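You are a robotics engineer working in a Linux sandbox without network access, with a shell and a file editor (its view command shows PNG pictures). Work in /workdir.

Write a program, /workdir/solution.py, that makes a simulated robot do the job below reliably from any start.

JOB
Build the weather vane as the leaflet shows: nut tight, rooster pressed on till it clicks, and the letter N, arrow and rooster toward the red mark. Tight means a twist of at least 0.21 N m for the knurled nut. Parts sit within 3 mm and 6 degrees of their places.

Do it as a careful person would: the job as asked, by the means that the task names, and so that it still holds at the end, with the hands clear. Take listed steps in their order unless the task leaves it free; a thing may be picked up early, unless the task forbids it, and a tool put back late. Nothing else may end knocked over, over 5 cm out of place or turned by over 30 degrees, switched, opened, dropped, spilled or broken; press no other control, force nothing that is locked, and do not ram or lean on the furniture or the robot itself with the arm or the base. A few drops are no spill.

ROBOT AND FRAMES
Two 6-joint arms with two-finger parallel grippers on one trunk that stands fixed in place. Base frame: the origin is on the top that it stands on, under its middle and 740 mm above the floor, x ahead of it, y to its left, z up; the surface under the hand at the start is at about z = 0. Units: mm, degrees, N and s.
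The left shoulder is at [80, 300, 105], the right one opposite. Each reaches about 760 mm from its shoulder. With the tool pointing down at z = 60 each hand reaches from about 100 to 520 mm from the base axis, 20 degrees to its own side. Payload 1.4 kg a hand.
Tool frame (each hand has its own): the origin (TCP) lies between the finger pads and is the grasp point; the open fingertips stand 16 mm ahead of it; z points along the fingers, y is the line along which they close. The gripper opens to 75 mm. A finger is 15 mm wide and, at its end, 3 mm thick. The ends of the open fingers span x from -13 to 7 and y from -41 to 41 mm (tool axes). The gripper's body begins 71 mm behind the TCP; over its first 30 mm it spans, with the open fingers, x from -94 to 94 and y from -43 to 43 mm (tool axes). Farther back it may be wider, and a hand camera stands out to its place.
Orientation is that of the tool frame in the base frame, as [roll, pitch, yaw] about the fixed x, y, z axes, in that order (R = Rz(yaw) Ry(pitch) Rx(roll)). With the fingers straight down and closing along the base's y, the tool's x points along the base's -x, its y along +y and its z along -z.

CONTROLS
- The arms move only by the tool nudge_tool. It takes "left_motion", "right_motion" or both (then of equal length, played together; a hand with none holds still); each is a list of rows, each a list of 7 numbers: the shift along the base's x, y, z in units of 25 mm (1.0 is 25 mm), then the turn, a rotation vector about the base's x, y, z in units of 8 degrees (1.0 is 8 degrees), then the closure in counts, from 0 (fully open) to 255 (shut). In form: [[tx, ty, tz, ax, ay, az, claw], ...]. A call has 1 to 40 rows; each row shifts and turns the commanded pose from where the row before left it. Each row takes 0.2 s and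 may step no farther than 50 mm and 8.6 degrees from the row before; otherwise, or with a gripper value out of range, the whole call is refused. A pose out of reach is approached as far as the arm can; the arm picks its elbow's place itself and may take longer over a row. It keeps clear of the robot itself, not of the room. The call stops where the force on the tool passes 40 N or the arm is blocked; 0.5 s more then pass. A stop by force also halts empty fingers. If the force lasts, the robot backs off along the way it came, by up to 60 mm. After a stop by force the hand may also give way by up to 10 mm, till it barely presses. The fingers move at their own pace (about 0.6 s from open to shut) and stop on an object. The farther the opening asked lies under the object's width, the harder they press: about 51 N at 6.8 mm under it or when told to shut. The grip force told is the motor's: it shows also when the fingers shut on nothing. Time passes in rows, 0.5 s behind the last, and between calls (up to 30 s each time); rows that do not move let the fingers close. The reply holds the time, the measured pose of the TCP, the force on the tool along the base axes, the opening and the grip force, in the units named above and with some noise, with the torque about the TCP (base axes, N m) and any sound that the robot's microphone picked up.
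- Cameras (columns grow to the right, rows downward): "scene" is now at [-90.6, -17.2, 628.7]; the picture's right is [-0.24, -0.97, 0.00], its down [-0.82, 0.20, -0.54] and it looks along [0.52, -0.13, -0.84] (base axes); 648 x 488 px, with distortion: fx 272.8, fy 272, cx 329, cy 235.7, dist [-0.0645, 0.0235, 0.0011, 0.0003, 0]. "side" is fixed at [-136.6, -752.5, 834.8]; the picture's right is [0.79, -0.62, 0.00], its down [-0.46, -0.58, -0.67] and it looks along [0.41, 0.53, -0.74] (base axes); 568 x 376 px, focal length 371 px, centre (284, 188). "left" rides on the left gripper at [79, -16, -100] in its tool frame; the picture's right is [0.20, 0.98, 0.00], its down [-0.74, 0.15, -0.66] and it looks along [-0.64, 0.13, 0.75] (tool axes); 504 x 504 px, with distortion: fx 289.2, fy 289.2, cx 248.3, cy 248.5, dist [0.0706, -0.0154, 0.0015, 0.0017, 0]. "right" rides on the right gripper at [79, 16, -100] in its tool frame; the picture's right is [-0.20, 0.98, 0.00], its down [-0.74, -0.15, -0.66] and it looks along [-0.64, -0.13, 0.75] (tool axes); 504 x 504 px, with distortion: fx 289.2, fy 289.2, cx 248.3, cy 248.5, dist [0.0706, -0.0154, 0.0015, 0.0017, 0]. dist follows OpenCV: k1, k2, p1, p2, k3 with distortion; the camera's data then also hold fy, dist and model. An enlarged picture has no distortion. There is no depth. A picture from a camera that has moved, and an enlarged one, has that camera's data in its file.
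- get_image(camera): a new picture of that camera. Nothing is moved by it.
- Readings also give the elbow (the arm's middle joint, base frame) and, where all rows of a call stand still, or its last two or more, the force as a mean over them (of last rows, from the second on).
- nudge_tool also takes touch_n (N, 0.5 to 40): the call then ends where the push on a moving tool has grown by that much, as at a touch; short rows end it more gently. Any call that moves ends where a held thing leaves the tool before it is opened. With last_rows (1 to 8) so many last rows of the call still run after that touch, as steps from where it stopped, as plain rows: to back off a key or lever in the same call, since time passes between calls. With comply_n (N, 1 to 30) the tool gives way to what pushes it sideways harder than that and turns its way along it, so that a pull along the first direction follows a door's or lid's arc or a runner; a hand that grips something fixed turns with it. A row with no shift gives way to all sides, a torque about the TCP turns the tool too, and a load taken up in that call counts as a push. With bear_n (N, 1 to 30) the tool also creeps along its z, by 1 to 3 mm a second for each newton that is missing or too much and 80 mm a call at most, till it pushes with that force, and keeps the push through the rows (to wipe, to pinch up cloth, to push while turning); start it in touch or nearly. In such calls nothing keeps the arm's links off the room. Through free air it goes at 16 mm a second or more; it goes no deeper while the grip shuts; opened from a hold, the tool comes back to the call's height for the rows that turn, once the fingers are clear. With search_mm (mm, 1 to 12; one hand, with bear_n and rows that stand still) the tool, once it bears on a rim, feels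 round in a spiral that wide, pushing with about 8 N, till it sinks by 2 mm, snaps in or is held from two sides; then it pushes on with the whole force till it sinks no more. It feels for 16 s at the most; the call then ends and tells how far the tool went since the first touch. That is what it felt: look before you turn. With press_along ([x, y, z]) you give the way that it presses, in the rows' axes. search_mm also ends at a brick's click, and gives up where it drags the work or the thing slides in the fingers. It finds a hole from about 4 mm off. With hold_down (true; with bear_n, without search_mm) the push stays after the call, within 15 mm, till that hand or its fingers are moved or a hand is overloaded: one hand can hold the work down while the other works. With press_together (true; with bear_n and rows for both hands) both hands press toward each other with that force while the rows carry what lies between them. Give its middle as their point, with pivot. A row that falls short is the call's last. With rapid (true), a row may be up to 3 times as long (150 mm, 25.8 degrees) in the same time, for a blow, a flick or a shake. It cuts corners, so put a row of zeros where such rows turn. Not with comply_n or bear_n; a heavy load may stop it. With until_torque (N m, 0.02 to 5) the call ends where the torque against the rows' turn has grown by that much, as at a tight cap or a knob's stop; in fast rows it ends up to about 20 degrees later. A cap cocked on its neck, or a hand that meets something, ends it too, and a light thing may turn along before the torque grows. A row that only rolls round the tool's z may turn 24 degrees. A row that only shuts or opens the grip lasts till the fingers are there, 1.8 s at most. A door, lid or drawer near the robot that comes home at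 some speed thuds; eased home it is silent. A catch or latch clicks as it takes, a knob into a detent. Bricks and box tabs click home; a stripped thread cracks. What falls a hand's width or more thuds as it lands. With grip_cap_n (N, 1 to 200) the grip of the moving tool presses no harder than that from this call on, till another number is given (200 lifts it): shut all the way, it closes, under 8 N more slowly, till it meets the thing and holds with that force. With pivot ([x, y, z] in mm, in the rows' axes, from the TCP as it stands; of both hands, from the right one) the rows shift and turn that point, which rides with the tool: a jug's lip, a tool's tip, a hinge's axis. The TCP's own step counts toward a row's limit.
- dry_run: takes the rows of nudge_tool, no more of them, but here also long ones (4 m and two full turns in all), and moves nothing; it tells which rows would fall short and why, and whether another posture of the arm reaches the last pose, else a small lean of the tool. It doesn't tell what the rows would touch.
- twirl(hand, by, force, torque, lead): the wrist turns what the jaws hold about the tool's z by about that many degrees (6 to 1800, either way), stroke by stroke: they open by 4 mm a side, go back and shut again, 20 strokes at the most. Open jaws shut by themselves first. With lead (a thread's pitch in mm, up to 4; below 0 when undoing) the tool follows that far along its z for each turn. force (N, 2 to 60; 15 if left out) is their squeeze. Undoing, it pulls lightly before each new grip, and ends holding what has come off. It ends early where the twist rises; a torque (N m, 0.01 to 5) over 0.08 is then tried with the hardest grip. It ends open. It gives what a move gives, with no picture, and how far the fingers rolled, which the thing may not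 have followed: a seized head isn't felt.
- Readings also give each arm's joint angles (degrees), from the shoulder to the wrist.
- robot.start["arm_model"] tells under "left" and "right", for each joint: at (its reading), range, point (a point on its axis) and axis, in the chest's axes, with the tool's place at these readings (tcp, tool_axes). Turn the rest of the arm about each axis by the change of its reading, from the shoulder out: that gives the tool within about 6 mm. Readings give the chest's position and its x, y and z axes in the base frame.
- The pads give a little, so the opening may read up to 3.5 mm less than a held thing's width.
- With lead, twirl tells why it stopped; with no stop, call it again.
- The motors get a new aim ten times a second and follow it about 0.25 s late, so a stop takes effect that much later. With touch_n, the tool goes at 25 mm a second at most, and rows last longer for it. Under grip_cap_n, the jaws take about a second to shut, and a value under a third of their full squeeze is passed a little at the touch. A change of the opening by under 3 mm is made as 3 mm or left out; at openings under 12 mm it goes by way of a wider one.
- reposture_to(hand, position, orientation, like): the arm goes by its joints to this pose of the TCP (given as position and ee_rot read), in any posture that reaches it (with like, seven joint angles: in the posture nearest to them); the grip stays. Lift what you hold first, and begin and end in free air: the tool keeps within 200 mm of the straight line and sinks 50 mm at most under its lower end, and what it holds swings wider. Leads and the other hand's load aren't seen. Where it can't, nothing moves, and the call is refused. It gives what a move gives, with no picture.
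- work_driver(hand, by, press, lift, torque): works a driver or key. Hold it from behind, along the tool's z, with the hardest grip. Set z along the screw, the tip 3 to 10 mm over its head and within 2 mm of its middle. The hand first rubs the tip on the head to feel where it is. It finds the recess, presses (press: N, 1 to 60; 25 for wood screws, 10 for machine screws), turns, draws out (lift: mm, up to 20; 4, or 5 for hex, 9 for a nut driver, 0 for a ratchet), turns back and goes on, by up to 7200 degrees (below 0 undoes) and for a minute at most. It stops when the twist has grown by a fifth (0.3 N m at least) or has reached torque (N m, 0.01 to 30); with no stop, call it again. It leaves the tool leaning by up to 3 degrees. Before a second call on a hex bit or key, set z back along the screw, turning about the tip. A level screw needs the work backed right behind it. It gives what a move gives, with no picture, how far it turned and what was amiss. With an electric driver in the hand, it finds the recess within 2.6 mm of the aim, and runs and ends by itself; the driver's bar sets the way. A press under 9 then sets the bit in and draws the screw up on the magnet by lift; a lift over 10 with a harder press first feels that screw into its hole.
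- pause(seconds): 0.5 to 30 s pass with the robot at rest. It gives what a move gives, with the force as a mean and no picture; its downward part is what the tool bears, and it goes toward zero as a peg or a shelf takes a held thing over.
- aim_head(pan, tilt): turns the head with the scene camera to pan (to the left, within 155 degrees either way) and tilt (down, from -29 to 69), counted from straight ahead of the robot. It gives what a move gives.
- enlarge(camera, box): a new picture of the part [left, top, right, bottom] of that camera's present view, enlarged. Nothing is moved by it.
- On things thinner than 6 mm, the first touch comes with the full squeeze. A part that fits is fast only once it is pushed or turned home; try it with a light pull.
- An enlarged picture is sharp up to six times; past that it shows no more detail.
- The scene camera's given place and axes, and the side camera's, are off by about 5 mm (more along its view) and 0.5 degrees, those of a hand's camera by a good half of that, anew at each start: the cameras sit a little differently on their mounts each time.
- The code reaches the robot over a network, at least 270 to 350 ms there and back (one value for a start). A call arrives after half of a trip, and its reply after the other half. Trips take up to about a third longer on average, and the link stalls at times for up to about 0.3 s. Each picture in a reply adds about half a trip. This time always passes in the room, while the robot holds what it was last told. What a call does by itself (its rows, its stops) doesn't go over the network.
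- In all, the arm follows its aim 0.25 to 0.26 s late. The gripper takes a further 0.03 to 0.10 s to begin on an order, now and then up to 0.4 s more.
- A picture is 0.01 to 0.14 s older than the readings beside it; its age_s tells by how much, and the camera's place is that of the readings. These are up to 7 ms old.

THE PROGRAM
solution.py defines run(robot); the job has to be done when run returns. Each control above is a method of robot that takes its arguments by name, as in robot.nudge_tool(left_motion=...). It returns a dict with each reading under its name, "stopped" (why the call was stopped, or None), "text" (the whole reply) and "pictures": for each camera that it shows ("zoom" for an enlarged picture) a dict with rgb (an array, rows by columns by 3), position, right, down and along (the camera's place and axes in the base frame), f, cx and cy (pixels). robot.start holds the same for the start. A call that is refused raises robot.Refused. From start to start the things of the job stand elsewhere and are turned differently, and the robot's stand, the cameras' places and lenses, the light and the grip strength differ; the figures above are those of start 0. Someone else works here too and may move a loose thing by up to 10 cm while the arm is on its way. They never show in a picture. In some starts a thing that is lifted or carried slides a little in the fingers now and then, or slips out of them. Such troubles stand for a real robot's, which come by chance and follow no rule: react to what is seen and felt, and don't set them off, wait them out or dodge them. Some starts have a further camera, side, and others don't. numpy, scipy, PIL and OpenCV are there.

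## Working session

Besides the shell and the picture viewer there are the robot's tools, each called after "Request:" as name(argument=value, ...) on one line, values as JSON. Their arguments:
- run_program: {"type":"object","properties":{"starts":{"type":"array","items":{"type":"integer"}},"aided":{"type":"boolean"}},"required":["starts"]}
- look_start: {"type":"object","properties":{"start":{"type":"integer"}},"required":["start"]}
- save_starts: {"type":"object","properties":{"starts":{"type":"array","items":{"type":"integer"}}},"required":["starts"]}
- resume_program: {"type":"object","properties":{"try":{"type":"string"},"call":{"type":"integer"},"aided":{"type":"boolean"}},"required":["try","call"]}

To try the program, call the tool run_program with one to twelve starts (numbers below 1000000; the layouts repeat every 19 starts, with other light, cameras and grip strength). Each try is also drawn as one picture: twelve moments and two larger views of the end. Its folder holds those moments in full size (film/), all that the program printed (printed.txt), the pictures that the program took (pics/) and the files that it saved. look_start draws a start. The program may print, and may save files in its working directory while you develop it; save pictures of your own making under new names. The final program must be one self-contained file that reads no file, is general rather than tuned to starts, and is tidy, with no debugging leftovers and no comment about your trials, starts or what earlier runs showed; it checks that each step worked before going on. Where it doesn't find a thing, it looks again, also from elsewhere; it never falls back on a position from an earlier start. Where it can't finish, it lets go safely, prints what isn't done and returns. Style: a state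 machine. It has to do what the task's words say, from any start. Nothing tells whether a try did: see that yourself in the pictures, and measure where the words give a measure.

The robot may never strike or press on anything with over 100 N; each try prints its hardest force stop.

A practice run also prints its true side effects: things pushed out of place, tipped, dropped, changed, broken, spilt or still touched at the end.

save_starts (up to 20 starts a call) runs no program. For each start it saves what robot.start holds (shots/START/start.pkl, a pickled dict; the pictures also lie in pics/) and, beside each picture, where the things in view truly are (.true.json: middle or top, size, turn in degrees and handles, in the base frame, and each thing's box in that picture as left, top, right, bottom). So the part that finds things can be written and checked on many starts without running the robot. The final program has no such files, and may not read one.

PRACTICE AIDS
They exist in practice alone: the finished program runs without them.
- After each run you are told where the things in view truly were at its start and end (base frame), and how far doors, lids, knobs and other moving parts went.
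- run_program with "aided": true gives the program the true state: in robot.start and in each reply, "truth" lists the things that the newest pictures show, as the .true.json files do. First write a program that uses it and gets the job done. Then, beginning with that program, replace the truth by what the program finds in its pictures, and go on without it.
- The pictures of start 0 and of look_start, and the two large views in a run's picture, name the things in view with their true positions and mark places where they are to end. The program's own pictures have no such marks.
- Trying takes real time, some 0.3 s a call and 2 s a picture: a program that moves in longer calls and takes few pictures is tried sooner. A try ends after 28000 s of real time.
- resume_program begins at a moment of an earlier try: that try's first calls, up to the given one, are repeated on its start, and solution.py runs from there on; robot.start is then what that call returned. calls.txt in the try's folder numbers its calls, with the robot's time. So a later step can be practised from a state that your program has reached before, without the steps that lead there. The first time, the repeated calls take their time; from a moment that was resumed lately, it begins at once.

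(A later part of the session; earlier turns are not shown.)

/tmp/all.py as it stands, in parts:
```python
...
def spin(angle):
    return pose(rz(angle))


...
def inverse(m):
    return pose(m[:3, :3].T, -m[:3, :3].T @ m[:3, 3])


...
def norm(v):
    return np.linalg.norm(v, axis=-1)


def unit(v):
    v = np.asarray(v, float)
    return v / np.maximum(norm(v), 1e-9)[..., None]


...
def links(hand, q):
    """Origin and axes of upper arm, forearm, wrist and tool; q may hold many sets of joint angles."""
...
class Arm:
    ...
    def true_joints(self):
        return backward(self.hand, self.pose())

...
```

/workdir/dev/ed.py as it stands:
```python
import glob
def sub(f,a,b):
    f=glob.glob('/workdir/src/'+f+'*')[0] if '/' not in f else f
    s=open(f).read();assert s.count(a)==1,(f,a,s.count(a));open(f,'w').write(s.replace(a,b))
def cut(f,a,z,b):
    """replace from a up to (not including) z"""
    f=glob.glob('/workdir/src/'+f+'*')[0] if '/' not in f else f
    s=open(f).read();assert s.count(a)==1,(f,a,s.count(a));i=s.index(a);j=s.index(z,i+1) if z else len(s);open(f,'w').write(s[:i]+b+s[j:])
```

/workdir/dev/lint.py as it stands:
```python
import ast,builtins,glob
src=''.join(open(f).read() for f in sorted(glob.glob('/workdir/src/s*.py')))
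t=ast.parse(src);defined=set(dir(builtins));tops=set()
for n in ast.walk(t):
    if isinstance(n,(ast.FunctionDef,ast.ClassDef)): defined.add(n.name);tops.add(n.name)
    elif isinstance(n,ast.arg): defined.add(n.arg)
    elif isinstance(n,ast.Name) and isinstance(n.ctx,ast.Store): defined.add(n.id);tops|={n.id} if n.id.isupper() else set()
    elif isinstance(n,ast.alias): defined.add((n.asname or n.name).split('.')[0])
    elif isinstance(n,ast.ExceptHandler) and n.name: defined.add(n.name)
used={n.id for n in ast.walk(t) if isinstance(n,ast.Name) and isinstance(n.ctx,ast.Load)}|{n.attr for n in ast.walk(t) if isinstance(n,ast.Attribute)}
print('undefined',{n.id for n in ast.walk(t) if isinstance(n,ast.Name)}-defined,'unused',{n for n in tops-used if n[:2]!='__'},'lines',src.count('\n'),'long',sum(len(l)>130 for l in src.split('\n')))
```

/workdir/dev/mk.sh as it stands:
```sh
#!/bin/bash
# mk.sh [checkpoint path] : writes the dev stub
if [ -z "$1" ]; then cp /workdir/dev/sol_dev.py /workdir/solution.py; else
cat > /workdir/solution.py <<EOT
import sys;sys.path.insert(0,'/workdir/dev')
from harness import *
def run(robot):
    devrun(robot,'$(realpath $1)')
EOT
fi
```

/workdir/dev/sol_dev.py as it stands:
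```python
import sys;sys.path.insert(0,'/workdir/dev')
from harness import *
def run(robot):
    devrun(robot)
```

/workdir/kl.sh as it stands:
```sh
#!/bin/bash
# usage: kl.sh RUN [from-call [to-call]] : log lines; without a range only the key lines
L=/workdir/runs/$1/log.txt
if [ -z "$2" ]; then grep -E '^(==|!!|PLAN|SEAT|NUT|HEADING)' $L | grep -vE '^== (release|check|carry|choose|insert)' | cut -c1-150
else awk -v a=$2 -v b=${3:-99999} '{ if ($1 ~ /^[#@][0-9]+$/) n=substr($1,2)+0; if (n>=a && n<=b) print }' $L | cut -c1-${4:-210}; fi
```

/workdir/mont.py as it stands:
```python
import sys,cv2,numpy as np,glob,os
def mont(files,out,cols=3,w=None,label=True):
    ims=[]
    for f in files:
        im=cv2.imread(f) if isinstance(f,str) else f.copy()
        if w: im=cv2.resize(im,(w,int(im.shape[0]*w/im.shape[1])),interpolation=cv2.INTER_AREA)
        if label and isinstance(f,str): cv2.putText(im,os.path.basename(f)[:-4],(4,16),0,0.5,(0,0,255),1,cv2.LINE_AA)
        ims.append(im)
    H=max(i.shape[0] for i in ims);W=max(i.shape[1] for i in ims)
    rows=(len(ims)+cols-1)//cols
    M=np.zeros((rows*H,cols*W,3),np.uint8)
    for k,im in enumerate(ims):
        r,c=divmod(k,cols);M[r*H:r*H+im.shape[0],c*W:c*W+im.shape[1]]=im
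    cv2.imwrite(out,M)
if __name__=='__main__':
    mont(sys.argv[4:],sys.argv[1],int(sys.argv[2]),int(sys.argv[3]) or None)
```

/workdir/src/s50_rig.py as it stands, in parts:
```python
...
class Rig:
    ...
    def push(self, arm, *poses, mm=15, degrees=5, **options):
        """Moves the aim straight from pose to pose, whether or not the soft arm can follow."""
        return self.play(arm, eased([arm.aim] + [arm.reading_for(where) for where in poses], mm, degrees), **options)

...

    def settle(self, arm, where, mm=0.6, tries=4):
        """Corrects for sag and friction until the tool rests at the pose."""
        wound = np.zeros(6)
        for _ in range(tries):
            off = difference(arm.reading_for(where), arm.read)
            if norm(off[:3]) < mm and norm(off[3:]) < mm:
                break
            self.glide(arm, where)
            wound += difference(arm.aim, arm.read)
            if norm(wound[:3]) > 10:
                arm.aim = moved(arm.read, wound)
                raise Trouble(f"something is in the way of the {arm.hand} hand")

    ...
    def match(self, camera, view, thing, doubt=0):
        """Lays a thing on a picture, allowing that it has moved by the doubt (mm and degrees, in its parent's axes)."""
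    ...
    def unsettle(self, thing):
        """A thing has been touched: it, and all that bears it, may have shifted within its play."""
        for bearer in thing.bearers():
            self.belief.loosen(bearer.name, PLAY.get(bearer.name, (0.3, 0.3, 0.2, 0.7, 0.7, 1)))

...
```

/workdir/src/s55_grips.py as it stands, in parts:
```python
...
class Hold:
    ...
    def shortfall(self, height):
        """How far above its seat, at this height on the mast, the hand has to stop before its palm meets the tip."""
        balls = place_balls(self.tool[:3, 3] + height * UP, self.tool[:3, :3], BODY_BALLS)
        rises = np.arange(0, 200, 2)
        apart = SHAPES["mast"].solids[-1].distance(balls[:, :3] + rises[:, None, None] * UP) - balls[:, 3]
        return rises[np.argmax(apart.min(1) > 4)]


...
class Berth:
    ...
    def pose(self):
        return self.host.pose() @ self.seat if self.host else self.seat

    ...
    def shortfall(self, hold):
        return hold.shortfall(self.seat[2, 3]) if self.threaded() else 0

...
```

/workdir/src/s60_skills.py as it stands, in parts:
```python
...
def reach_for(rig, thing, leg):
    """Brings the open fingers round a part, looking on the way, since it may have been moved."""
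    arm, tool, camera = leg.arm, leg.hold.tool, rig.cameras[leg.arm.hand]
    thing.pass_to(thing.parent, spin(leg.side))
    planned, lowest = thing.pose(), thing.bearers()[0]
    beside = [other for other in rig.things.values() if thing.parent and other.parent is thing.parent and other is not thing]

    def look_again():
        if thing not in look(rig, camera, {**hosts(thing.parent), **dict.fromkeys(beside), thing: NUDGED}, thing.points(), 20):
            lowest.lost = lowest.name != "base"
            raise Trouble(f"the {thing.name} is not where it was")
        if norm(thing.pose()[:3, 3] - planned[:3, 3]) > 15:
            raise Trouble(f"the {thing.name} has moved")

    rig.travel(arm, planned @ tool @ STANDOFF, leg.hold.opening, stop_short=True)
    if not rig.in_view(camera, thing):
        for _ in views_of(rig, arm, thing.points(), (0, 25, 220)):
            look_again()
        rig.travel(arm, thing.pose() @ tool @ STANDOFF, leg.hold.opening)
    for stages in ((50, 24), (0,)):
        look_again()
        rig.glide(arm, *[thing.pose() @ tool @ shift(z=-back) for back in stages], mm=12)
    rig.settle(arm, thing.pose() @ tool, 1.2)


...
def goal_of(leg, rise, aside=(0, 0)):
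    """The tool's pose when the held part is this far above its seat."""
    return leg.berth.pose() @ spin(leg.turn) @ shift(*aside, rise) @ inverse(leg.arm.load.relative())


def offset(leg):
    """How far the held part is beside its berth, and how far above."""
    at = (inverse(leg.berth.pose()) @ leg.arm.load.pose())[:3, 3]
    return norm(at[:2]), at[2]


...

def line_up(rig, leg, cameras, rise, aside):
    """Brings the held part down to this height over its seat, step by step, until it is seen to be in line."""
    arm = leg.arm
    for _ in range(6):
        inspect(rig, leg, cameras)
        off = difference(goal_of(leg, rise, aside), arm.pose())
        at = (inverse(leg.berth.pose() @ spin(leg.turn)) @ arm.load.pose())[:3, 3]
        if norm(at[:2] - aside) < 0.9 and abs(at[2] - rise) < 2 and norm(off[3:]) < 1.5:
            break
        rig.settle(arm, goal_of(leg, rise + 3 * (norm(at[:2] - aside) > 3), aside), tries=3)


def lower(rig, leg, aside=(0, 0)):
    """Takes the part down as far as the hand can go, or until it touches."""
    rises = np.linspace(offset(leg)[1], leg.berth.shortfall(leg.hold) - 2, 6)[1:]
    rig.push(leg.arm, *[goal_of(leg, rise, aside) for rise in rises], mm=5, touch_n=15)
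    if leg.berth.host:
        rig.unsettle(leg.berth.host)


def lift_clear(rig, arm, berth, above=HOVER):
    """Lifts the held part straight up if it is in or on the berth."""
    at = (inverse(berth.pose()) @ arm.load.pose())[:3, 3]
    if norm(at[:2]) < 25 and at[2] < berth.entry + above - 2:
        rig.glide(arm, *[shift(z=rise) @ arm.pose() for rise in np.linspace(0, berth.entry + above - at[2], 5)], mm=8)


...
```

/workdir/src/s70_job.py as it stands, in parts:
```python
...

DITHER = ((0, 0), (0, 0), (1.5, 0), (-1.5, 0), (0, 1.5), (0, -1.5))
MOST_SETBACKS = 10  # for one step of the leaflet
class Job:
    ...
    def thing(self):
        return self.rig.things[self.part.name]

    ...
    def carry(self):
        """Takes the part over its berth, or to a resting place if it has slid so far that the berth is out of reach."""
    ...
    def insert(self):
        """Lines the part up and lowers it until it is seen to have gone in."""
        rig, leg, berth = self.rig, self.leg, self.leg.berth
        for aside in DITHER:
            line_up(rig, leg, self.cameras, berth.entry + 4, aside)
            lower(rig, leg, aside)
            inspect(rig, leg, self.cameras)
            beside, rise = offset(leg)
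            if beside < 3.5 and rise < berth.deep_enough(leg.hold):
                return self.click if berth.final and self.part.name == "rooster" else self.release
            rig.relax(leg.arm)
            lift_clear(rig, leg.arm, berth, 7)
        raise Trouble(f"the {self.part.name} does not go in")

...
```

```bash
cd /workdir && ./kl.sh 023_start9 49 147 | grep -vE '^ @' | cut -c1-170 | head -70
```

```text
#49 t111.6 l n22 d[ 183.9 -418.8 -134.2 -17.3 6.6 -144.2] c0 -> p[419.5, 38.5, 146.6] F[-2.1, 1.4, 0.2] M[-0.03, -0.01, -0.02] gap75.1/0 
== insert mast call 49 t112 real86
PLAN mast right tilt 64 w 12 cost 0.1 side 0 turn 90 -> base True
OFF mast [-1.98 -1.92 44.75 0.28 0.05 2.5 ] grip [ 0.04 0.19 -0.06 -2.44 -0.04 -1.14]
#52 t114.4 r n2 d[ 1.9 2.6 -9. -0.2 0.1 -2.5] c255 -> p[386.7, -90.4, 163.9] F[-0.8, -2.5, -3.5] M[0.02, -0.03, 0.02] gap10.5/55 
#53 t115.4 r n1 d[ 1.4 -1.4 1.1 0.1 -0. -0.4] c255 -> p[388.5, -91.6, 165.0] F[-0.3, -1.0, -2.7] M[0.03, -0.01, 0.02] gap10.5/55 
OFF mast [ 1.69 0.48 36.86 0.24 -0.19 0.34] grip [-0.02 0.23 0.21 -2.45 -0.04 -1.16]
#56 t117.8 r n1 d[-1.5 -0.2 -0.9 -0.2 0.2 -0.3] c255 -> p[387.6, -91.4, 165.0] F[1.1, 0.6, -1.4] M[-0.02, 0.02, 0.01] gap10.5/56 
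OFF mast [ 0.6 -0.53 35.52 0.11 0.18 0.03] grip [-0.1 0.23 0.53 -2.49 -0.03 -1.2 ]
#59 t122.2 r n10 d[ -0.2 1.6 -37.8 0. 0. -0.1] c255 {'touch_n': 15} -> p[394.8, -94.3, 147.3] F[-0.7, -1.4, 0.2] M[-0.04, -0.21, 0.07] gap10.5/55 stopped in row 10 (right
OFF mast [ 3.32 -0.45 21.34 0.44 5.32 -1.67] grip [-1.17 -0.03 0.35 -3.27 9.6 -1.43]
#62 t124.8 r n1 d[ 1.2 0.2 1.4 -0.1 0.1 0. ] c255 -> p[395.1, -94.2, 147.5] F[-3.7, -2.7, -1.3] M[-0.01, -0.32, 0.05] gap10.5/55 
#63 t126.7 r n5 d[-0.1 -0.5 18.9 0. -0. 0. ] c255 -> p[393.0, -94.1, 160.3] F[-0.1, 0.7, -3.5] M[-0.02, -0.04, 0.01] gap10.5/55 
OFF mast [ 0.44 -2.29 33.93 -0.28 5.92 -0.64] grip [-0.97 0.06 -0.12 -3.77 9.03 -1.6 ]
#66 t129.7 r n3 d[-7.4 1.6 2.4 0.4 -5.8 0.4] c255 -> p[385.4, -92.4, 162.4] F[1.9, 0.9, -0.6] M[0.0, 0.03, -0.02] gap10.5/55 
#67 t130.7 r n1 d[ 1.1 -0. 1.7 -0.1 -0.3 -0.4] c255 -> p[386.6, -91.7, 164.2] F[-0.3, -3.0, -2.1] M[-0.03, 0.07, 0.06] gap10.5/55 
#68 t131.8 r n1 d[-0.1 -0.7 -0.1 -0.1 -0.1 -0.3] c255 -> p[386.8, -92.6, 164.2] F[0.3, 1.2, -1.8] M[-0.02, 0.01, -0.02] gap10.5/55 
OFF mast [ 1.43 -0.36 36.44 -0.02 0.07 0.27] grip [-0.93 0.08 -0.1 -3.86 8.88 -1.59]
#71 t134.3 r n1 d[-1.5 0.4 -0.5 0. -0. -0.3] c255 -> p[385.2, -92.5, 164.7] F[0.6, -0.5, -2.5] M[0.08, -0.02, 0.03] gap10.5/55 
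#72 t135.4 r n1 d[1.2 0.3 0.2 0.1 0.3 0.4] c255 -> p[386.5, -92.9, 164.7] F[0.2, 1.4, -3.1] M[0.01, -0.03, -0.01] gap10.5/55 
#73 t136.4 r n1 d[-0.1 0.7 0.2 -0.2 0.1 0.1] c255 -> p[386.1, -92.5, 164.8] F[1.0, 1.1, -1.0] M[-0.02, -0.01, -0.01] gap10.5/55 
OFF mast [ 0.48 -0.25 37.17 -0.11 -0.22 0.22] grip [-0.93 0.08 -0.02 -3.89 8.8 -1.57]
#76 t140.7 r n10 d[ 0.5 1.1 -38.3 -0. 0. -0. ] c255 {'touch_n': 15} -> p[393.6, -93.9, 145.5] F[-5.1, -3.5, 9.9] M[-0.25, 0.32, 0.24] gap10.8/56 
OFF mast [ 5.45 -1.42 21.88 -0.1 3.06 -8.18] grip [-2.57 -0.67 -0.82 1.79 15.91 -0.07]
#79 t144.2 r n5 d[ 7.5 -2.8 20.2 0.5 -3.7 -2.1] c255 -> p[395.1, -95.0, 147.5] F[-3.8, -1.6, -0.5] M[-0.02, 0.08, 0.13] gap10.8/55 
#80 t146.0 r n5 d[-0.1 -0.4 16.5 -0. -0. -0. ] c255 -> p[394.8, -93.3, 162.2] F[-0.1, 0.5, -4.2] M[0.02, 0.0, 0.05] gap10.8/55 
OFF mast [ 8.01 0.01 38.82 -0.21 1.12 -1.69] grip [-2.36 -0. -1.32 -4.43 14.19 -2.01]
#83 t148.8 r n2 d[-7.8 -0.3 0.3 0.2 -1.1 1.6] c255 -> p[387.2, -94.3, 162.6] F[1.4, 1.3, -1.5] M[0.0, 0.01, -0.03] gap10.8/54 
#84 t149.8 r n1 d[ 0.5 0.7 1.8 0.1 -0.4 0.1] c255 -> p[387.2, -94.4, 163.8] F[1.1, -0.9, -2.2] M[0.04, 0.0, -0.06] gap10.8/55 
#85 t150.9 r n1 d[ 0.5 0.8 0.6 0.1 -0.1 -0. ] c255 -> p[388.0, -93.7, 165.8] F[1.3, 1.5, 0.4] M[-0.02, 0.03, -0.03] gap10.8/55 
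OFF mast [-0.77 1.07 39.06 0.47 3.07 1. ] grip [-1.55 0.17 -1.85 -5.41 17.33 -1.96]
#88 t153.6 r n2 d[-1.2 -0.6 -3.3 -0.4 -3. -1.2] c255 -> p[387.1, -93.0, 162.7] F[-0.2, -0.8, -0.4] M[-0.04, 0.05, 0.02] gap10.8/55 
#89 t154.7 r n1 d[ 0.6 -1. 0.8 -0.1 -0.2 -0. ] c255 -> p[387.7, -94.4, 163.0] F[0.2, 0.6, -2.0] M[-0.02, 0.02, -0.01] gap10.8/55 
#90 t155.7 r n1 d[-0. 0.4 0.5 -0.3 0.1 0.2] c255 -> p[387.9, -93.7, 164.0] F[1.0, 0.1, -0.6] M[-0.01, 0.01, 0.0] gap10.8/55 
OFF mast [ 3.12 0.1 37.65 -0.12 -0.4 0.06] grip [-1.54 0.17 -2.21 -5.4 17.19 -1.97]
#93 t158.2 r n1 d[-1.1 -0.1 -1.7 0.1 0.4 -0. ] c255 -> p[387.5, -94.4, 163.0] F[2.7, 2.0, -2.7] M[0.03, -0.02, -0.01] gap10.8/55 
#94 t159.3 r n1 d[ 0. 0.6 0.7 0.1 0.3 -0.2] c255 -> p[386.6, -93.3, 161.8] F[0.1, -0.5, -3.0] M[-0.01, 0.0, 0.01] gap10.8/56 
#95 t160.3 r n1 d[ 0.9 -0.5 1.9 -0.1 -0.4 -0.1] c255 -> p[388.1, -93.3, 164.3] F[1.9, 2.1, -2.9] M[0.04, 0.0, -0.01] gap10.8/54 
OFF mast [ 2.33 0.77 37.79 0.09 0.07 0.02] grip [-1.51 0.21 -2.47 -5.37 17.12 -2. ]
#98 t162.7 r n1 d[-0.9 -0.6 -1.8 -0.1 -0.1 -0. ] c255 -> p[386.4, -93.3, 162.8] F[0.0, 0.8, -3.0] M[0.01, -0.02, -0.02] gap10.8/55 
#99 t163.8 r n1 d[ 1.5 -0.5 1.1 0.2 0.1 0.1] c255 -> p[388.0, -94.2, 163.5] F[0.2, 1.1, -2.8] M[0.04, -0.07, 0.0] gap10.8/56 
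#100 t164.8 r n1 d[-0.1 0.4 0.4 -0. 0.1 -0.1] c255 -> p[388.0, -94.2, 163.5] F[0.2, 0.8, -2.2] M[0.05, -0.03, 0.0] gap10.8/54 
OFF mast [ 2.28 -0.53 36.95 -0.04 -0.02 0.05] grip [-1.46 0.25 -2.72 -5.38 17.1 -2.03]
#103 t167.3 r n1 d[-0.8 0.5 -1. 0.1 0. -0. ] c255 -> p[387.2, -93.3, 163.4] F[-0.1, 0.0, -0.6] M[0.0, 0.0, 0.01] gap10.8/55 
#104 t168.3 r n1 d[ 1. -0.4 0.8 -0. 0.1 -0.2] c255 -> p[388.0, -94.6, 164.1] F[0.9, 1.5, -1.4] M[0.02, 0.0, 0.0] gap10.5/55 
#105 t169.4 r n1 d[ 0.2 0.9 0.1 -0.1 0.1 -0.1] c255 -> p[388.5, -93.0, 163.6] F[-0.8, -2.3, -1.4] M[0.02, 0.02, 0.01] gap10.5/55 
OFF mast [ 3.2 -0.1 37.41 -0.32 0.13 -0.18] grip [-1.48 0.23 -2.67 -5.33 17.06 -1.98]
#108 t172.1 r n1 d[-1.8 -0.2 -1.4 0.3 -0.1 0.2] c255 -> p[386.4, -94.2, 161.6] F[1.7, 0.8, -1.2] M[-0.01, 0.02, -0.01] gap10.5/55 
#109 t173.1 r n1 d[ 1.1 1. 2.2 -0.2 -0.2 0.1] c255 -> p[386.8, -92.9, 163.9] F[0.0, -0.2, -3.1] M[-0.01, 0.0, -0.02] gap10.5/55 
#110 t174.2 r n1 d[ 0.7 -0.3 -0.1 -0.2 -0. 0. ] c255 -> p[388.0, -92.9, 164.6] F[1.8, 0.9, -1.0] M[0.0, -0.02, 0.03] gap10.5/55 
#111 t177.0 r n10 d[ 0.5 1.1 -38.6 0. -0. -0. ] c255 {'touch_n': 15} -> p[393.5, -96.4, 148.4] F[-1.7, -4.0, 9.1] M[-0.3, 0.22, 0.22] gap10.8/55 
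OFF mast [ 2.67 -0.69 25.47 1.98 6.1 -2.37] grip [-3. -0.15 -2.01 -5.58 27.27 -2.01]
#114 t180.8 r n6 d[ 6.7 -4.2 24.8 1.7 -3.8 -2.7] c255 -> p[394.7, -97.0, 150.7] F[-1.3, -2.5, -2.4] M[0.0, -0.05, 0.17] gap10.8/55 
#115 t182.4 r n4 d[-0.1 -0.3 13. 0. -0. -0. ] c255 -> p[396.1, -95.8, 163.1] F[-0.3, -0.8, -2.4] M[-0.03, 0.0, -0.02] gap10.5/55 
OFF mast [ 5.51 0.28 38.34 1.59 5.27 -2.62] grip [-2.55 -0.08 -2.55 -5.44 26.32 -1.62]
#118 t185.5 r n3 d[-12.7 1.3 0.4 -1.5 -5.3 2.3] c255 -> p[383.7, -95.7, 164.7] F[0.3, -0.8, 0.6] M[-0.05, 0.02, 0.02] gap10.5/55 
#119 t186.6 r n1 d[ 0.4 1.4 0.3 -0.4 0.1 0.2] c255 -> p[383.5, -93.9, 165.1] F[0.9, 1.5, -2.4] M[0.1, -0.01, -0.05] gap10.5/55 
#120 t187.6 r n1 d[ 0.6 -0.4 -0.1 -0.1 -0. -0.2] c255 -> p[384.2, -94.5, 165.3] F[-0.4, -1.2, -2.2] M[0.03, 0.02, 0.0] gap10.5/55 
OFF mast [-0.68 0.64 39.66 0.14 -0.19 0.31] grip [-2.64 -0.07 -2.84 -5.49 26.06 -1.65]
#123 t190.0 r n1 d[-0.6 -0.4 -3.8 -0.1 0.2 -0.3] c255 -> p[383.5, -94.3, 161.2] F[1.0, 0.1, -0.1] M[-0.01, 0.03, 0.01] gap10.5/55 
#124 t191.0 r n1 d[ 1. -0.4 1.9 0.1 0.1 0.2] c255 -> p[384.0, -94.5, 162.5] F[0.2, 0.1, -3.0] M[0.03, -0.04, -0.02] gap10.5/55 
#125 t192.1 r n1 d[ 0.5 -0.2 0.6 0.1 0.1 0.2] c255 -> p[384.7, -94.8, 164.4] F[0.0, 2.0, -2.3] M[0.08, 0.02, -0.02] gap10.5/54 
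OFF mast [-0.33 -0.26 39.03 -0.01 -0.13 0.21] grip [-2.67 -0.07 -2.86 -5.5 26.03 -1.66]
#128 t194.4 r n1 d[-1. 0.4 -3.1 0. 0.1 -0.2] c255 -> p[383.9, -95.0, 161.4] F[0.8, -0.4, -1.6] M[-0.01, -0.02, 0.01] gap10.5/55 
#129 t195.4 r n1 d[ 0.7 0.5 1.6 0.1 0. -0.2] c255 -> p[385.0, -94.7, 162.7] F[-0.9, -1.2, -1.5] M[0.02, -0.07, 0.03] gap10.5/55 
OFF mast [-0.02 -0.18 37.42 -0.05 -0.09 -0.1 ] grip [-2.68 -0.06 -2.86 -5.51 26.02 -1.65]
#132 t197.9 r n1 d[-1.4 0.2 -1.4 0.1 0.1 0.1] c255 -> p[383.3, -93.7, 161.2] F[0.9, 0.1, 0.0] M[-0.07, 0.02, 0.03] gap10.5/55 
#133 t198.9 r n1 d[ 1.1 -0.6 1.8 0. 0. 0.2] c255 -> p[383.6, -95.1, 162.5] F[-0.7, 0.6, -2.9] M[-0.01, 0.01, 0.01] gap10.5/55 
#134 t200.1 r n1 d[ 0.8 0.8 0.5 -0. -0.5 0.2] c255 -> p[384.8, -93.9, 163.1] F[-0.5, 0.3, -1.5] M[0.01, 0.03, 0.02] gap10.5/55 
OFF mast [ 0.65 0.35 38.36 0.03 -0.27 0.22] grip [-2.69 -0.06 -2.85 -5.48 26.01 -1.65]
```

```bash
cd /workdir && ./kl.sh 023_start9 57 61; ./kl.sh 023_start9 135 147 | grep -v '^ @';  ./kl.sh 023_start4 69 106 | grep -E 'OFF|touch_n' ; python3 mont.py v/a.png 3 600 runs/023_start9/ov/00{57,58,60,61,77,78}.jpg
```

```text
 @57 base found 0.78 n299 off[-0. 0. 0. -0. -0.1 -0.1] sd[0.2 0.7 1.4 0.2 0.2 0.2] cpu0.0
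 @57 mast found 0.82 n272 off[ 0.7 -0.8 1.8 -0.1 0.2 0. ] sd[0.4 0.5 1.5 0.3 0.4 0.2] cpu0.0
 @58 mast found 0.82 n250 off[ 0. -0.2 0.4 0. -0. -0.1] sd[0.2 0.5 0.8 0.3 0.4 0.2] cpu0.0
OFF mast [ 0.6 -0.53 35.52 0.11 0.18 0.03] grip [-0.1 0.23 0.53 -2.49 -0.03 -1.2 ]
#59 t122.2 r n10 d[ -0.2 1.6 -37.8 0. 0. -0.1] c255 {'touch_n': 15} -> p[394.8, -94.3, 147.3] F[-0.7, -1.4, 0.2] M[-0.04, -0.21, 0.07] gap10.5/55 stopped in row 10 (right hand): the force on the tool changed by
 @60 base found 0.78 n391 off[-0. -0. 0.4 0. -0.2 -0. ] sd[0.2 0.7 1.3 0.2 0.2 0.2] cpu0.0
 @60 mast found 0.13 n253 off[-2. 1.5 0.5 0.4 -0.2 1.4] sd[0.7 0.7 1.5 0.3 0.3 0.2] cpu0.0
 @60 mast found 0.86 n220 off[-10.6 0.5 0.2 0.1 -1.8 -9.7] sd[2.6 2.6 1.6 1.5 1.6 4. ] cpu0.1
 @61 base found 0.89 n73 off[-3. 0.6 -1. -0. 0.4 -0. ] sd[1.2 1. 1.1 0.3 0.3 0.3] cpu0.1
 @61 mast found 0.78 n237 off[-0.7 -1.7 0.4 0.1 1.1 -0.2] sd[0.5 0.6 0.7 0.3 0.7 0.5] cpu0.0
 @61 mast found 0.79 n234 off[-0.8 -1.9 0.7 0.1 1.4 -0.1] sd[0.9 2.5 2.6 3.9 1.7 1.7] cpu0.1
OFF mast [ 3.32 -0.45 21.34 0.44 5.32 -1.67] grip [-1.17 -0.03 0.35 -3.27 9.6 -1.43]
OFF mast [ 0.65 0.35 38.36 0.03 -0.27 0.22] grip [-2.69 -0.06 -2.85 -5.48 26.01 -1.65]
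#137 t202.5 r n1 d[-1.9 -0.2 -2.4 -0. 0.3 -0.2] c255 -> p[383.3, -94.2, 160.1] F[0.1, -0.9, -3.9] M[0.04, -0.05, 0.03] gap10.5/55 
#138 t203.6 r n1 d[ 0.7 0.2 2.6 -0.2 -0.2 0.3] c255 -> p[383.9, -94.1, 163.1] F[-0.6, 0.8, -5.0] M[0.07, -0.04, 0.01] gap10.5/55 
OFF mast [-1.12 0.45 37.19 0.16 -0.13 0.27] grip [-2.69 -0.06 -2.87 -5.47 26. -1.64]
#141 t207.8 r n10 d[ 0.8 1. -38.4 0. -0.1 0. ] c255 {'touch_n': 15} -> p[386.5, -96.9, 137.6] F[-0.8, -1.8, 5.4] M[-0.08, 1.09, 0.11] gap10.5/55 
OFF mast [ 1.45 -0.76 14.14 1.29 1.69 -2.05] grip [-3.56 -0.17 -2.5 -4.52 30.13 -1.49]
== release mast call 143 t208 real221
#144 t211.1 r n4 d[ 2.5 -3.6 15.1 1.3 -2.2 -1.2] c255 -> p[387.6, -97.7, 139.1] F[0.1, -0.5, -2.7] M[-0.04, -0.01, 0.01] gap10.5/55 
#145 t212.3 r n1 d[0. 0. 0. 0. 0. 0.] c173 -> p[387.5, -96.2, 144.2] F[-0.19, -0.54, -1.3] M[-0.03, 0.0, -0.02] gap24.6/0 
#146 t214.4 r n6 d[-35.3 2.6 -2.8 0.2 0.3 -0. ] c173 -> p[352.2, -91.7, 142.6] F[1.5, 0.4, 1.5] M[0.04, 0.05, 0.03] gap24.6/0 
== check mast call 146 t214 real227
SEAT mast [-0.36 -0.08 -0.12 -0.16 0.11 0.21]
== choose sleeve call 147 t214 real228
== pick sleeve call 147 t214 real245
PLAN sleeve right tilt 46 w 28 cost 3.7 side 45 turn 120 -> mast True
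OFF mast [-3.52 2.1 41.98 0.48 -0.16 0.59] grip [ 0.12 -0.01 -0.4 -0.23 -0.2 -0.13]
OFF mast [ 2.29 -0.74 39.32 -0.16 -0.07 1.5 ] grip [ 0.14 0.09 -0.41 -1.28 -0.21 -0.65]
OFF mast [ 0.91 -0.38 35. 0.03 -0.19 0.71] grip [ 0.12 0.15 -0.28 -1.76 -0.23 -0.92]
OFF mast [ 1.65 0.16 35.2 -0.06 0.02 0.51] grip [ 0.1 0.15 -0.16 -1.9 -0.25 -1. ]
OFF mast [ 1.23 -0.41 35.22 -0.36 0.34 0.08] grip [ 0.1 0.15 -0.12 -1.97 -0.25 -1.05]
OFF mast [ 0.96 -0.48 35.15 0.06 -0.07 0.3 ] grip [ 0.09 0.14 -0.07 -2.01 -0.25 -1.08]
#100 t160.4 r n10 d[ 0.1 -0. -38. -0. -0. 0.1] c255 {'touch_n': 15} -> p[401.5, -298.0, 110.8] F[-0.7, -1.5, 2.9] M[0.06, 0.22, 0.09] gap10.1/53 
OFF mast [ 2.71 0.24 -0.59 -0.69 0.15 -0.5 ] grip [ 0.09 0.17 -0.12 -2.22 -0.15 -1.17]
```

View /workdir/v/a.png

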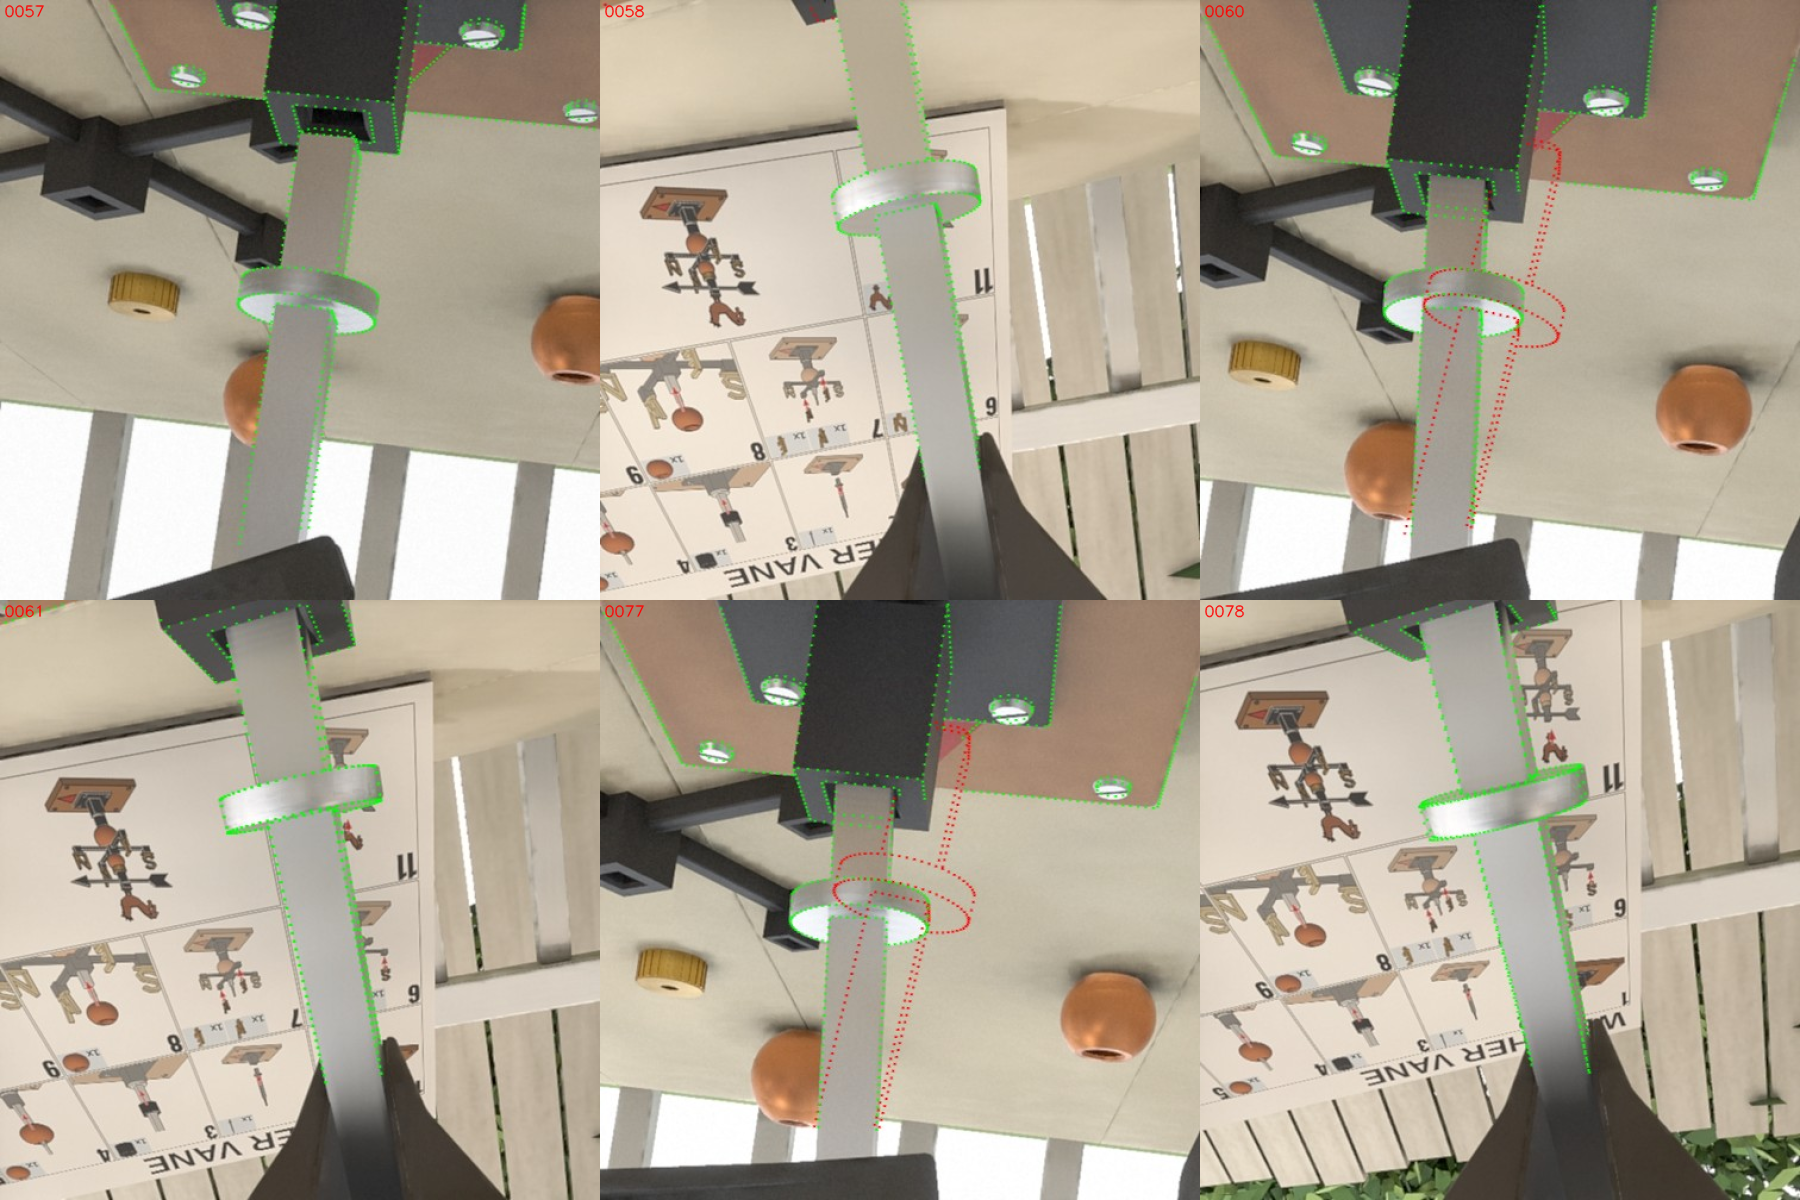

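```bash
cd /workdir/dev && cat > r3.py <<'EOF'
import re,sys,glob,numpy as np
np.set_printoptions(precision=2,suppress=True)
X=[];Y=[]
for f in sys.argv[1:]:
    seq=[]
    for l in open(f):
        m=re.match(r'#(\d+) t(\S+) (\w) n(\d+) d\[(.*?)\] c(\d+) (.*?)-> p\[(.*?)\]',l)
        if m: seq.append((int(m[1]),m[3],int(m[4]),np.array(m[5].split(),float)[:3],m[7],np.array(m[8].split(','),float),int(m[6])))
    for a,b,c in zip(seq,seq[1:],seq[2:]):
        if a[1]==b[1]==c[1] and c[2]==1 and not c[4].strip() and not b[4].strip() and np.abs(c[3]).max()<3 and np.abs(b[3]).max()<3 and b[6]==c[6] and c[3].any():
            X.append(np.c_[c[3],b[3],b[5]-a[5]-b[3]]);Y.append(c[5]-b[5])
X=np.array(X);Y=np.array(Y);print(len(X))
for k in range(3):
    w=np.linalg.lstsq(X[:,k],Y[:,k],rcond=None)[0];print(w,np.std(Y[:,k]-X[:,k]@w).round(2),np.std(Y[:,k]-X[:,k,0]).round(2),np.std(X[:,k,0]).round(2))
EOF
python3 r3.py ../runs/023*/log.txt ../runs/01[2-9]*/log.txt
```

```text
151
[ 0.71  0.07 -0.37] 0.46 0.51 0.8
[ 0.83  0.01 -0.37] 0.45 0.47 0.62
[ 1.03  0.23 -0.3 ] 0.73 0.81 1.08
```

```bash
cd /workdir/dev && cat > e1.py <<'EOF'
from ed import *
sub('s50','def settle(self, arm, where, mm=0.6, tries=4):','def settle(self, arm, where, mm=1.0, tries=4):')
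sub('s50','if norm(off[:3]) < mm and norm(off[3:]) < mm:','if norm(off[:3]) < mm and norm(off[3:]) < 0.7 * mm:')
sub('s60','''        if norm(at[:2] - aside) < 0.9 and abs(at[2] - rise) < 2 and norm(off[3:]) < 1.5:''','''        if norm(at[:2] - aside) < 1.2 and abs(at[2] - rise) < 2.5 and norm(off[3:]) < 1.5:''')
sub('s60','''def line_up(''','''def near_side(leg):
    """An offset toward the wrist: the chamfer on that side steers the soft arm, whereas the one beyond would lock it."""
    wrist = links(leg.arm.hand, leg.arm.true_joints())[2][0]
    return 2.0 * unit(carry(inverse(leg.berth.pose() @ spin(leg.turn)), wrist) - leg.berth.entry * UP)[:2]


def line_up(''')
cut('s60','def lower(','def lift_clear','''def lower(rig, leg, aside=np.zeros(2)):
    """Takes the part down as far as the hand can go, or until it touches; the offset ends once it is in."""
    rises = np.linspace(offset(leg)[1], leg.berth.shortfall(leg.hold) - 2, 9)[1:]
    shares = np.clip((rises - leg.berth.entry + 12) / 6, 0, 1)
    rig.push(leg.arm, *[goal_of(leg, rise, aside * share) for rise, share in zip(rises, shares)], mm=5, touch_n=15)
    if leg.berth.host:
        rig.unsettle(leg.berth.host)


''')
sub('s70','''        for aside in DITHER:
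''','''        for aside in near_side(leg) + DITHER:
''')
sub('s70','DITHER = ((0, 0), (0, 0), (1.5, 0), (-1.5, 0), (0, 1.5), (0, -1.5))','DITHER = np.array([(0, 0), (0, 0), (1.5, 0), (-1.5, 0), (0, 1.5), (0, -1.5)])')
sub('s60','rig.settle(arm, thing.pose() @ tool, 1.2)','rig.settle(arm, thing.pose() @ tool, 1.4)')
EOF
python3 e1.py; python3 lint.py
./mk.sh
```

```text
undefined set() unused set() lines 2311 long 6
```

Request:
run_program(starts=[9,4])

```text
start 9: the program ran to its end; ended at 1082 s after 573 calls; force stops 0; side effects: vane arrow is still touched; picture: runs/024_start9/film.png
truly, at the start (base frame, mm): vane mast middle [366.0, 63.0, 115.0], turned -77.0 degrees; spacer sleeve middle [275.0, -77.0, 13.0], turned -78.0 degrees; large copper ball middle [307.0, -560.0, 25.0], turned -151.0 degrees; compass cross middle [288.0, -260.0, 12.0], turned 33.0 degrees; north letter middle [253.0, 149.0, 41.0], turned -77.0 degrees; east letter middle [281.0, 32.0, 41.0], turned -77.0 degrees; south letter middle [239.0, 207.0, 41.0], turned -77.0 degrees; west letter middle [267.0, 90.0, 41.0], turned -77.0 degrees; small copper ball middle [461.0, -396.0, 16.0], turned -63.0 degrees; vane arrow middle [491.0, 136.0, 23.0], turned 109.0 degrees; knurled nut middle [261.0, -434.0, 7.0], turned -79.0 degrees; copper rooster middle [334.0, 198.0, 70.0], turned -77.0 degrees; letter holder middle [304.0, 130.0, 22.0], turned -77.0 degrees; weather vane leaflet middle [670.0, -293.0, 133.0], turned -104.0 degrees; arrow stand middle [543.0, 85.0, 16.0], turned -71.0 degrees; porch watering can middle [740.0, 300.0, 151.0], turned -85.0 degrees
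truly, at the end (base frame, mm): vane mast middle [390.0, -100.0, 128.0], turned -90.0 degrees; spacer sleeve middle [390.0, -100.0, 73.0], turned -94.0 degrees; large copper ball middle [390.0, -100.0, 111.0], turned -93.0 degrees; compass cross middle [390.0, -100.0, 148.0], turned -1.0 degrees; north letter middle [388.0, -185.0, 169.0], turned -91.0 degrees; east letter middle [305.0, -99.0, 169.0], turned -1.0 degrees; south letter middle [391.0, -15.0, 169.0], turned -91.0 degrees; west letter middle [475.0, -101.0, 169.0], turned -180.0 degrees; small copper ball middle [390.0, -100.0, 176.0], turned -20.0 degrees; vane arrow middle [258.0, -449.0, 266.0], turned 52.0 degrees; knurled nut middle [390.0, -100.0, 199.0], turned -39.0 degrees; copper rooster middle [333.0, 198.0, 70.0], turned -76.0 degrees; letter holder middle [303.0, 130.0, 22.0], turned -76.0 degrees
insert: the mast is not to be seen
insert: the mast is not to be seen
Not done: arrow, rooster
calls 573 real 1657

start 4: the program ran to its end; ended at 1278 s after 652 calls; force stops 0; side effects: vane arrow is still touched; picture: runs/024_start4/film.png
truly, at the start (base frame, mm): vane mast middle [311.0, -141.0, 115.0], turned -57.0 degrees; spacer sleeve middle [220.0, -764.0, 13.0], turned 177.0 degrees; large copper ball middle [260.0, -405.0, 25.0], turned 5.0 degrees; compass cross middle [370.0, -603.0, 12.0], turned 11.0 degrees; north letter middle [176.0, -97.0, 41.0], turned -57.0 degrees; east letter middle [241.0, -198.0, 41.0], turned -57.0 degrees; south letter middle [144.0, -47.0, 41.0], turned -57.0 degrees; west letter middle [209.0, -147.0, 41.0], turned -57.0 degrees; small copper ball middle [107.0, -512.0, 16.0], turned -86.0 degrees; vane arrow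 middle [508.0, -182.0, 23.0], turned -115.0 degrees; knurled nut middle [330.0, -807.0, 7.0], turned -126.0 degrees; copper rooster middle [236.0, -24.0, 70.0], turned -57.0 degrees; arrow stand middle [441.0, -51.0, 16.0], turned -78.0 degrees; letter holder middle [230.0, -98.0, 22.0], turned -57.0 degrees; porch watering can middle [740.0, 100.0, 151.0], turned -85.0 degrees; weather vane leaflet middle [718.0, -591.0, 133.0], turned -86.0 degrees
truly, at the end (base frame, mm): vane mast middle [390.0, -300.0, 128.0], turned -90.0 degrees; spacer sleeve middle [390.0, -299.0, 73.0], turned -108.0 degrees; large copper ball middle [390.0, -300.0, 111.0], turned 43.0 degrees; compass cross middle [390.0, -300.0, 148.0], turned 88.0 degrees; north letter middle [392.0, -215.0, 169.0], turned 88.0 degrees; east letter middle [475.0, -303.0, 169.0], turned 178.0 degrees; south letter middle [388.0, -385.0, 169.0], turned 88.0 degrees; west letter middle [305.0, -298.0, 169.0], turned 178.0 degrees; small copper ball middle [390.0, -300.0, 176.0], turned -8.0 degrees; vane arrow middle [241.0, -463.0, 267.0], turned -130.0 degrees; knurled nut middle [390.0, -300.0, 199.0], turned -81.0 degrees; copper rooster middle [237.0, -24.0, 70.0], turned -57.0 degrees
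insert: the mast is not to be seen
pick: the large ball is not where it was
insert: the mast is not to be seen
insert: the mast is not to be seen
Not done: arrow, rooster
calls 652 real 1915
```

```bash
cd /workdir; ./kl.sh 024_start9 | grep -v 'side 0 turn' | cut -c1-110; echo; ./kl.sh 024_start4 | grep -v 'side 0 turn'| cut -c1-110
```

```text
== wake mast call 0 t0 real0
== survey mast call 2 t6 real4
== pick mast call 37 t77 real79
PLAN mast right tilt 64 w 12 cost 0.4 side 90 turn 90 -> base True
SEAT mast [-0.3 0.01 -0.06 -0.15 0.26 -0.58]
== pick sleeve call 88 t152 real199
PLAN sleeve right tilt 46 w 28 cost 3.7 side 45 turn 120 -> mast True
SEAT sleeve [-0.19 0.16 -0.23 -0.03 -0.16 0.01]
== pick large ball call 114 t219 real269
PLAN large ball right tilt 46 w 56 cost 2.2 side 315 turn 120 -> mast True
SEAT large ball [-0.41 0.23 -0.64 0.99 -0.39 -0.19]
== pick cross call 142 t272 real331
SEAT cross [-0.16 -0.1 -0.41 -0. 0.76 1.14]
== pick S call 182 t334 real407
SEAT S [ 0.23 -0.05 -0.17 -1.17 -1.24 -0.57]
== pick N call 218 t394 real499
SEAT N [-0.37 0.14 -0.14 -0.02 0.2 -0.35]
== pick W call 247 t445 real567
PLAN W right tilt 32 w 6 cost 0.2 side 180 turn 0 -> cross True
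SEAT W [-0.09 0.07 -0.19 -0.19 -1.8 0.16]
== pick E call 319 t544 real730
SEAT E [-0.16 0.07 -0.22 -0.13 0.07 -0.45]
== pick small ball call 361 t608 real816
PLAN small ball right tilt 34 w 40 cost 0.2 side 345 turn 120 -> mast True
SEAT small ball [ 0.02 -0.06 -0.23 -0.39 -0.64 -0.59]
== pick nut call 390 t660 real884
PLAN nut right tilt 30 w 30.7 cost 0.6 side 330 turn 120 -> mast True
SEAT nut [-0.01 -0.03 0.28 -0.06 -0.47 0. ]
== tighten nut call 417 t709 real948
PLAN strokes right 50 (175.0, 65.0)
NUT look True [ -0.03 -0.01 143.06] Mz 0.00
NUT look True [ 0.03 -0.16 143.13] Mz 0.06
NUT look True [ -0. -0.15 141.3 ] Mz -0.04
NUT look True [ 0.06 -0.08 139.38] Mz -0.03
NUT look True [ 0.23 0.27 137.64] Mz -0.06
NUT look True [ 0. -0.29 136.05] Mz -0.03
NUT look True [ -0. -0.36 135.88] Mz -0.01
NUT pull 0.44 [ -0. -0.36 135.88] Mz 0.19
== pick arrow call 524 t999 real1488
!! TROUBLE insert arrow call 550 Trouble('the mast is not to be seen')
== recover arrow call 550 t1036 real1565
!! TROUBLE insert arrow call 570 Trouble('the mast is not to be seen')
== give_up arrow call 570 t1066 real1636
== finish arrow call 570 t1066 real1636

== wake mast call 0 t0 real0
== survey mast call 2 t7 real4
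== pick mast call 56 t97 real106
PLAN mast right tilt 64 w 12 cost 0.1 side 90 turn 270 -> base True
SEAT mast [ 0.36 -0.35 -0.65 0. 0.51 1.6 ]
== pick sleeve call 94 t158 real194
PLAN sleeve right tilt 46 w 28 cost 3.7 side 285 turn 270 -> mast True
!! TROUBLE insert sleeve call 123 Trouble('the mast is not to be seen')
== recover sleeve call 123 t225 real272
SEAT sleeve [ 0.19 -0.13 0.01 0.03 0.19 -0.01]
== pick large ball call 156 t279 real347
PLAN large ball right tilt 46 w 56 cost 2.3 side 300 turn 270 -> mast True
!! TROUBLE pick large ball call 162 Trouble('the large ball is not where it was')
== recover large ball call 162 t294 real359
== find large ball call 164 t298 real361
== pick large ball call 172 t304 real376
PLAN large ball right tilt 46 w 56 cost 2.5 side 315 turn 270 -> mast True
SEAT large ball [ 0.17 -0.32 -1.13 0.15 0.1 -0.02]
== pick cross call 206 t366 real457
PLAN cross right tilt 38 w 24.8 cost 0.4 side 270 turn 270 -> mast True
SEAT cross [ 0.32 -0.2 -1.1 0.04 -0.74 1.58]
== pick S call 237 t422 real531
SEAT S [-0.09 0.11 0.08 -0.6 0.22 -1.48]
== pick S call 264 t476 real602
SEAT S [ 0.44 0.13 0.14 0.05 -0.31 -0.25]
== pick N call 289 t524 real664
SEAT N [ 0.23 0.3 -0.09 0.69 -0. 1.77]
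== pick N call 316 t579 real730
SEAT N [ 0.38 -0.68 -0.86 0.34 -1.98 1.09]
== pick W call 343 t630 real795
PLAN W right tilt 24 w 6 cost 0.8 side 180 turn 180 -> cross True
SEAT W [-0.03 0.03 -0.06 -0.23 0.58 1.09]
== pick E call 375 t689 real888
SEAT E [ 0.84 -0.64 0.32 0.3 0.05 -0.86]
== pick E call 407 t742 real956
SEAT E [-0.02 0.15 -0.32 0.17 -0.19 -0.2 ]
== pick small ball call 438 t796 real1042
PLAN small ball right tilt 38 w 40 cost 0.3 side 270 turn 255 -> mast True
SEAT small ball [-0.2 0.02 0.66 -0.7 -0.64 -1.01]
== pick nut call 467 t852 real1116
PLAN nut right tilt 34 w 30.7 cost 0.7 side 300 turn 270 -> mast True
SEAT nut [-0.11 -0.07 1.75 -0.27 -0.17 -0.1 ]
== tighten nut call 493 t903 real1185
PLAN strokes right 38 (325.0, 215.0)
NUT look True [ -0.08 0.07 143.56] Mz 0.05
NUT look True [ -0.1 0.12 143.7 ] Mz -0.01
NUT look True [ -0.01 0.06 141.85] Mz -0.01
NUT look True [ 0.03 0.12 140.07] Mz -0.04
NUT look True [ 0.1 0.21 138.6 ] Mz -0.02
NUT look True [ 0.02 0.08 136.78] Mz -0.01
NUT look True [ 0.05 0.16 136.58] Mz -0.06
NUT pull 0.425 [ 0.05 0.16 136.58] Mz 0.22
== pick arrow call 600 t1187 real1739
!! TROUBLE insert arrow call 630 Trouble('the mast is not to be seen')
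== recover arrow call 630 t1230 real1830
!! TROUBLE insert arrow call 649 Trouble('the mast is not to be seen')
== give_up arrow call 649 t1262 real1894
== finish arrow call 649 t1262 real1894
```

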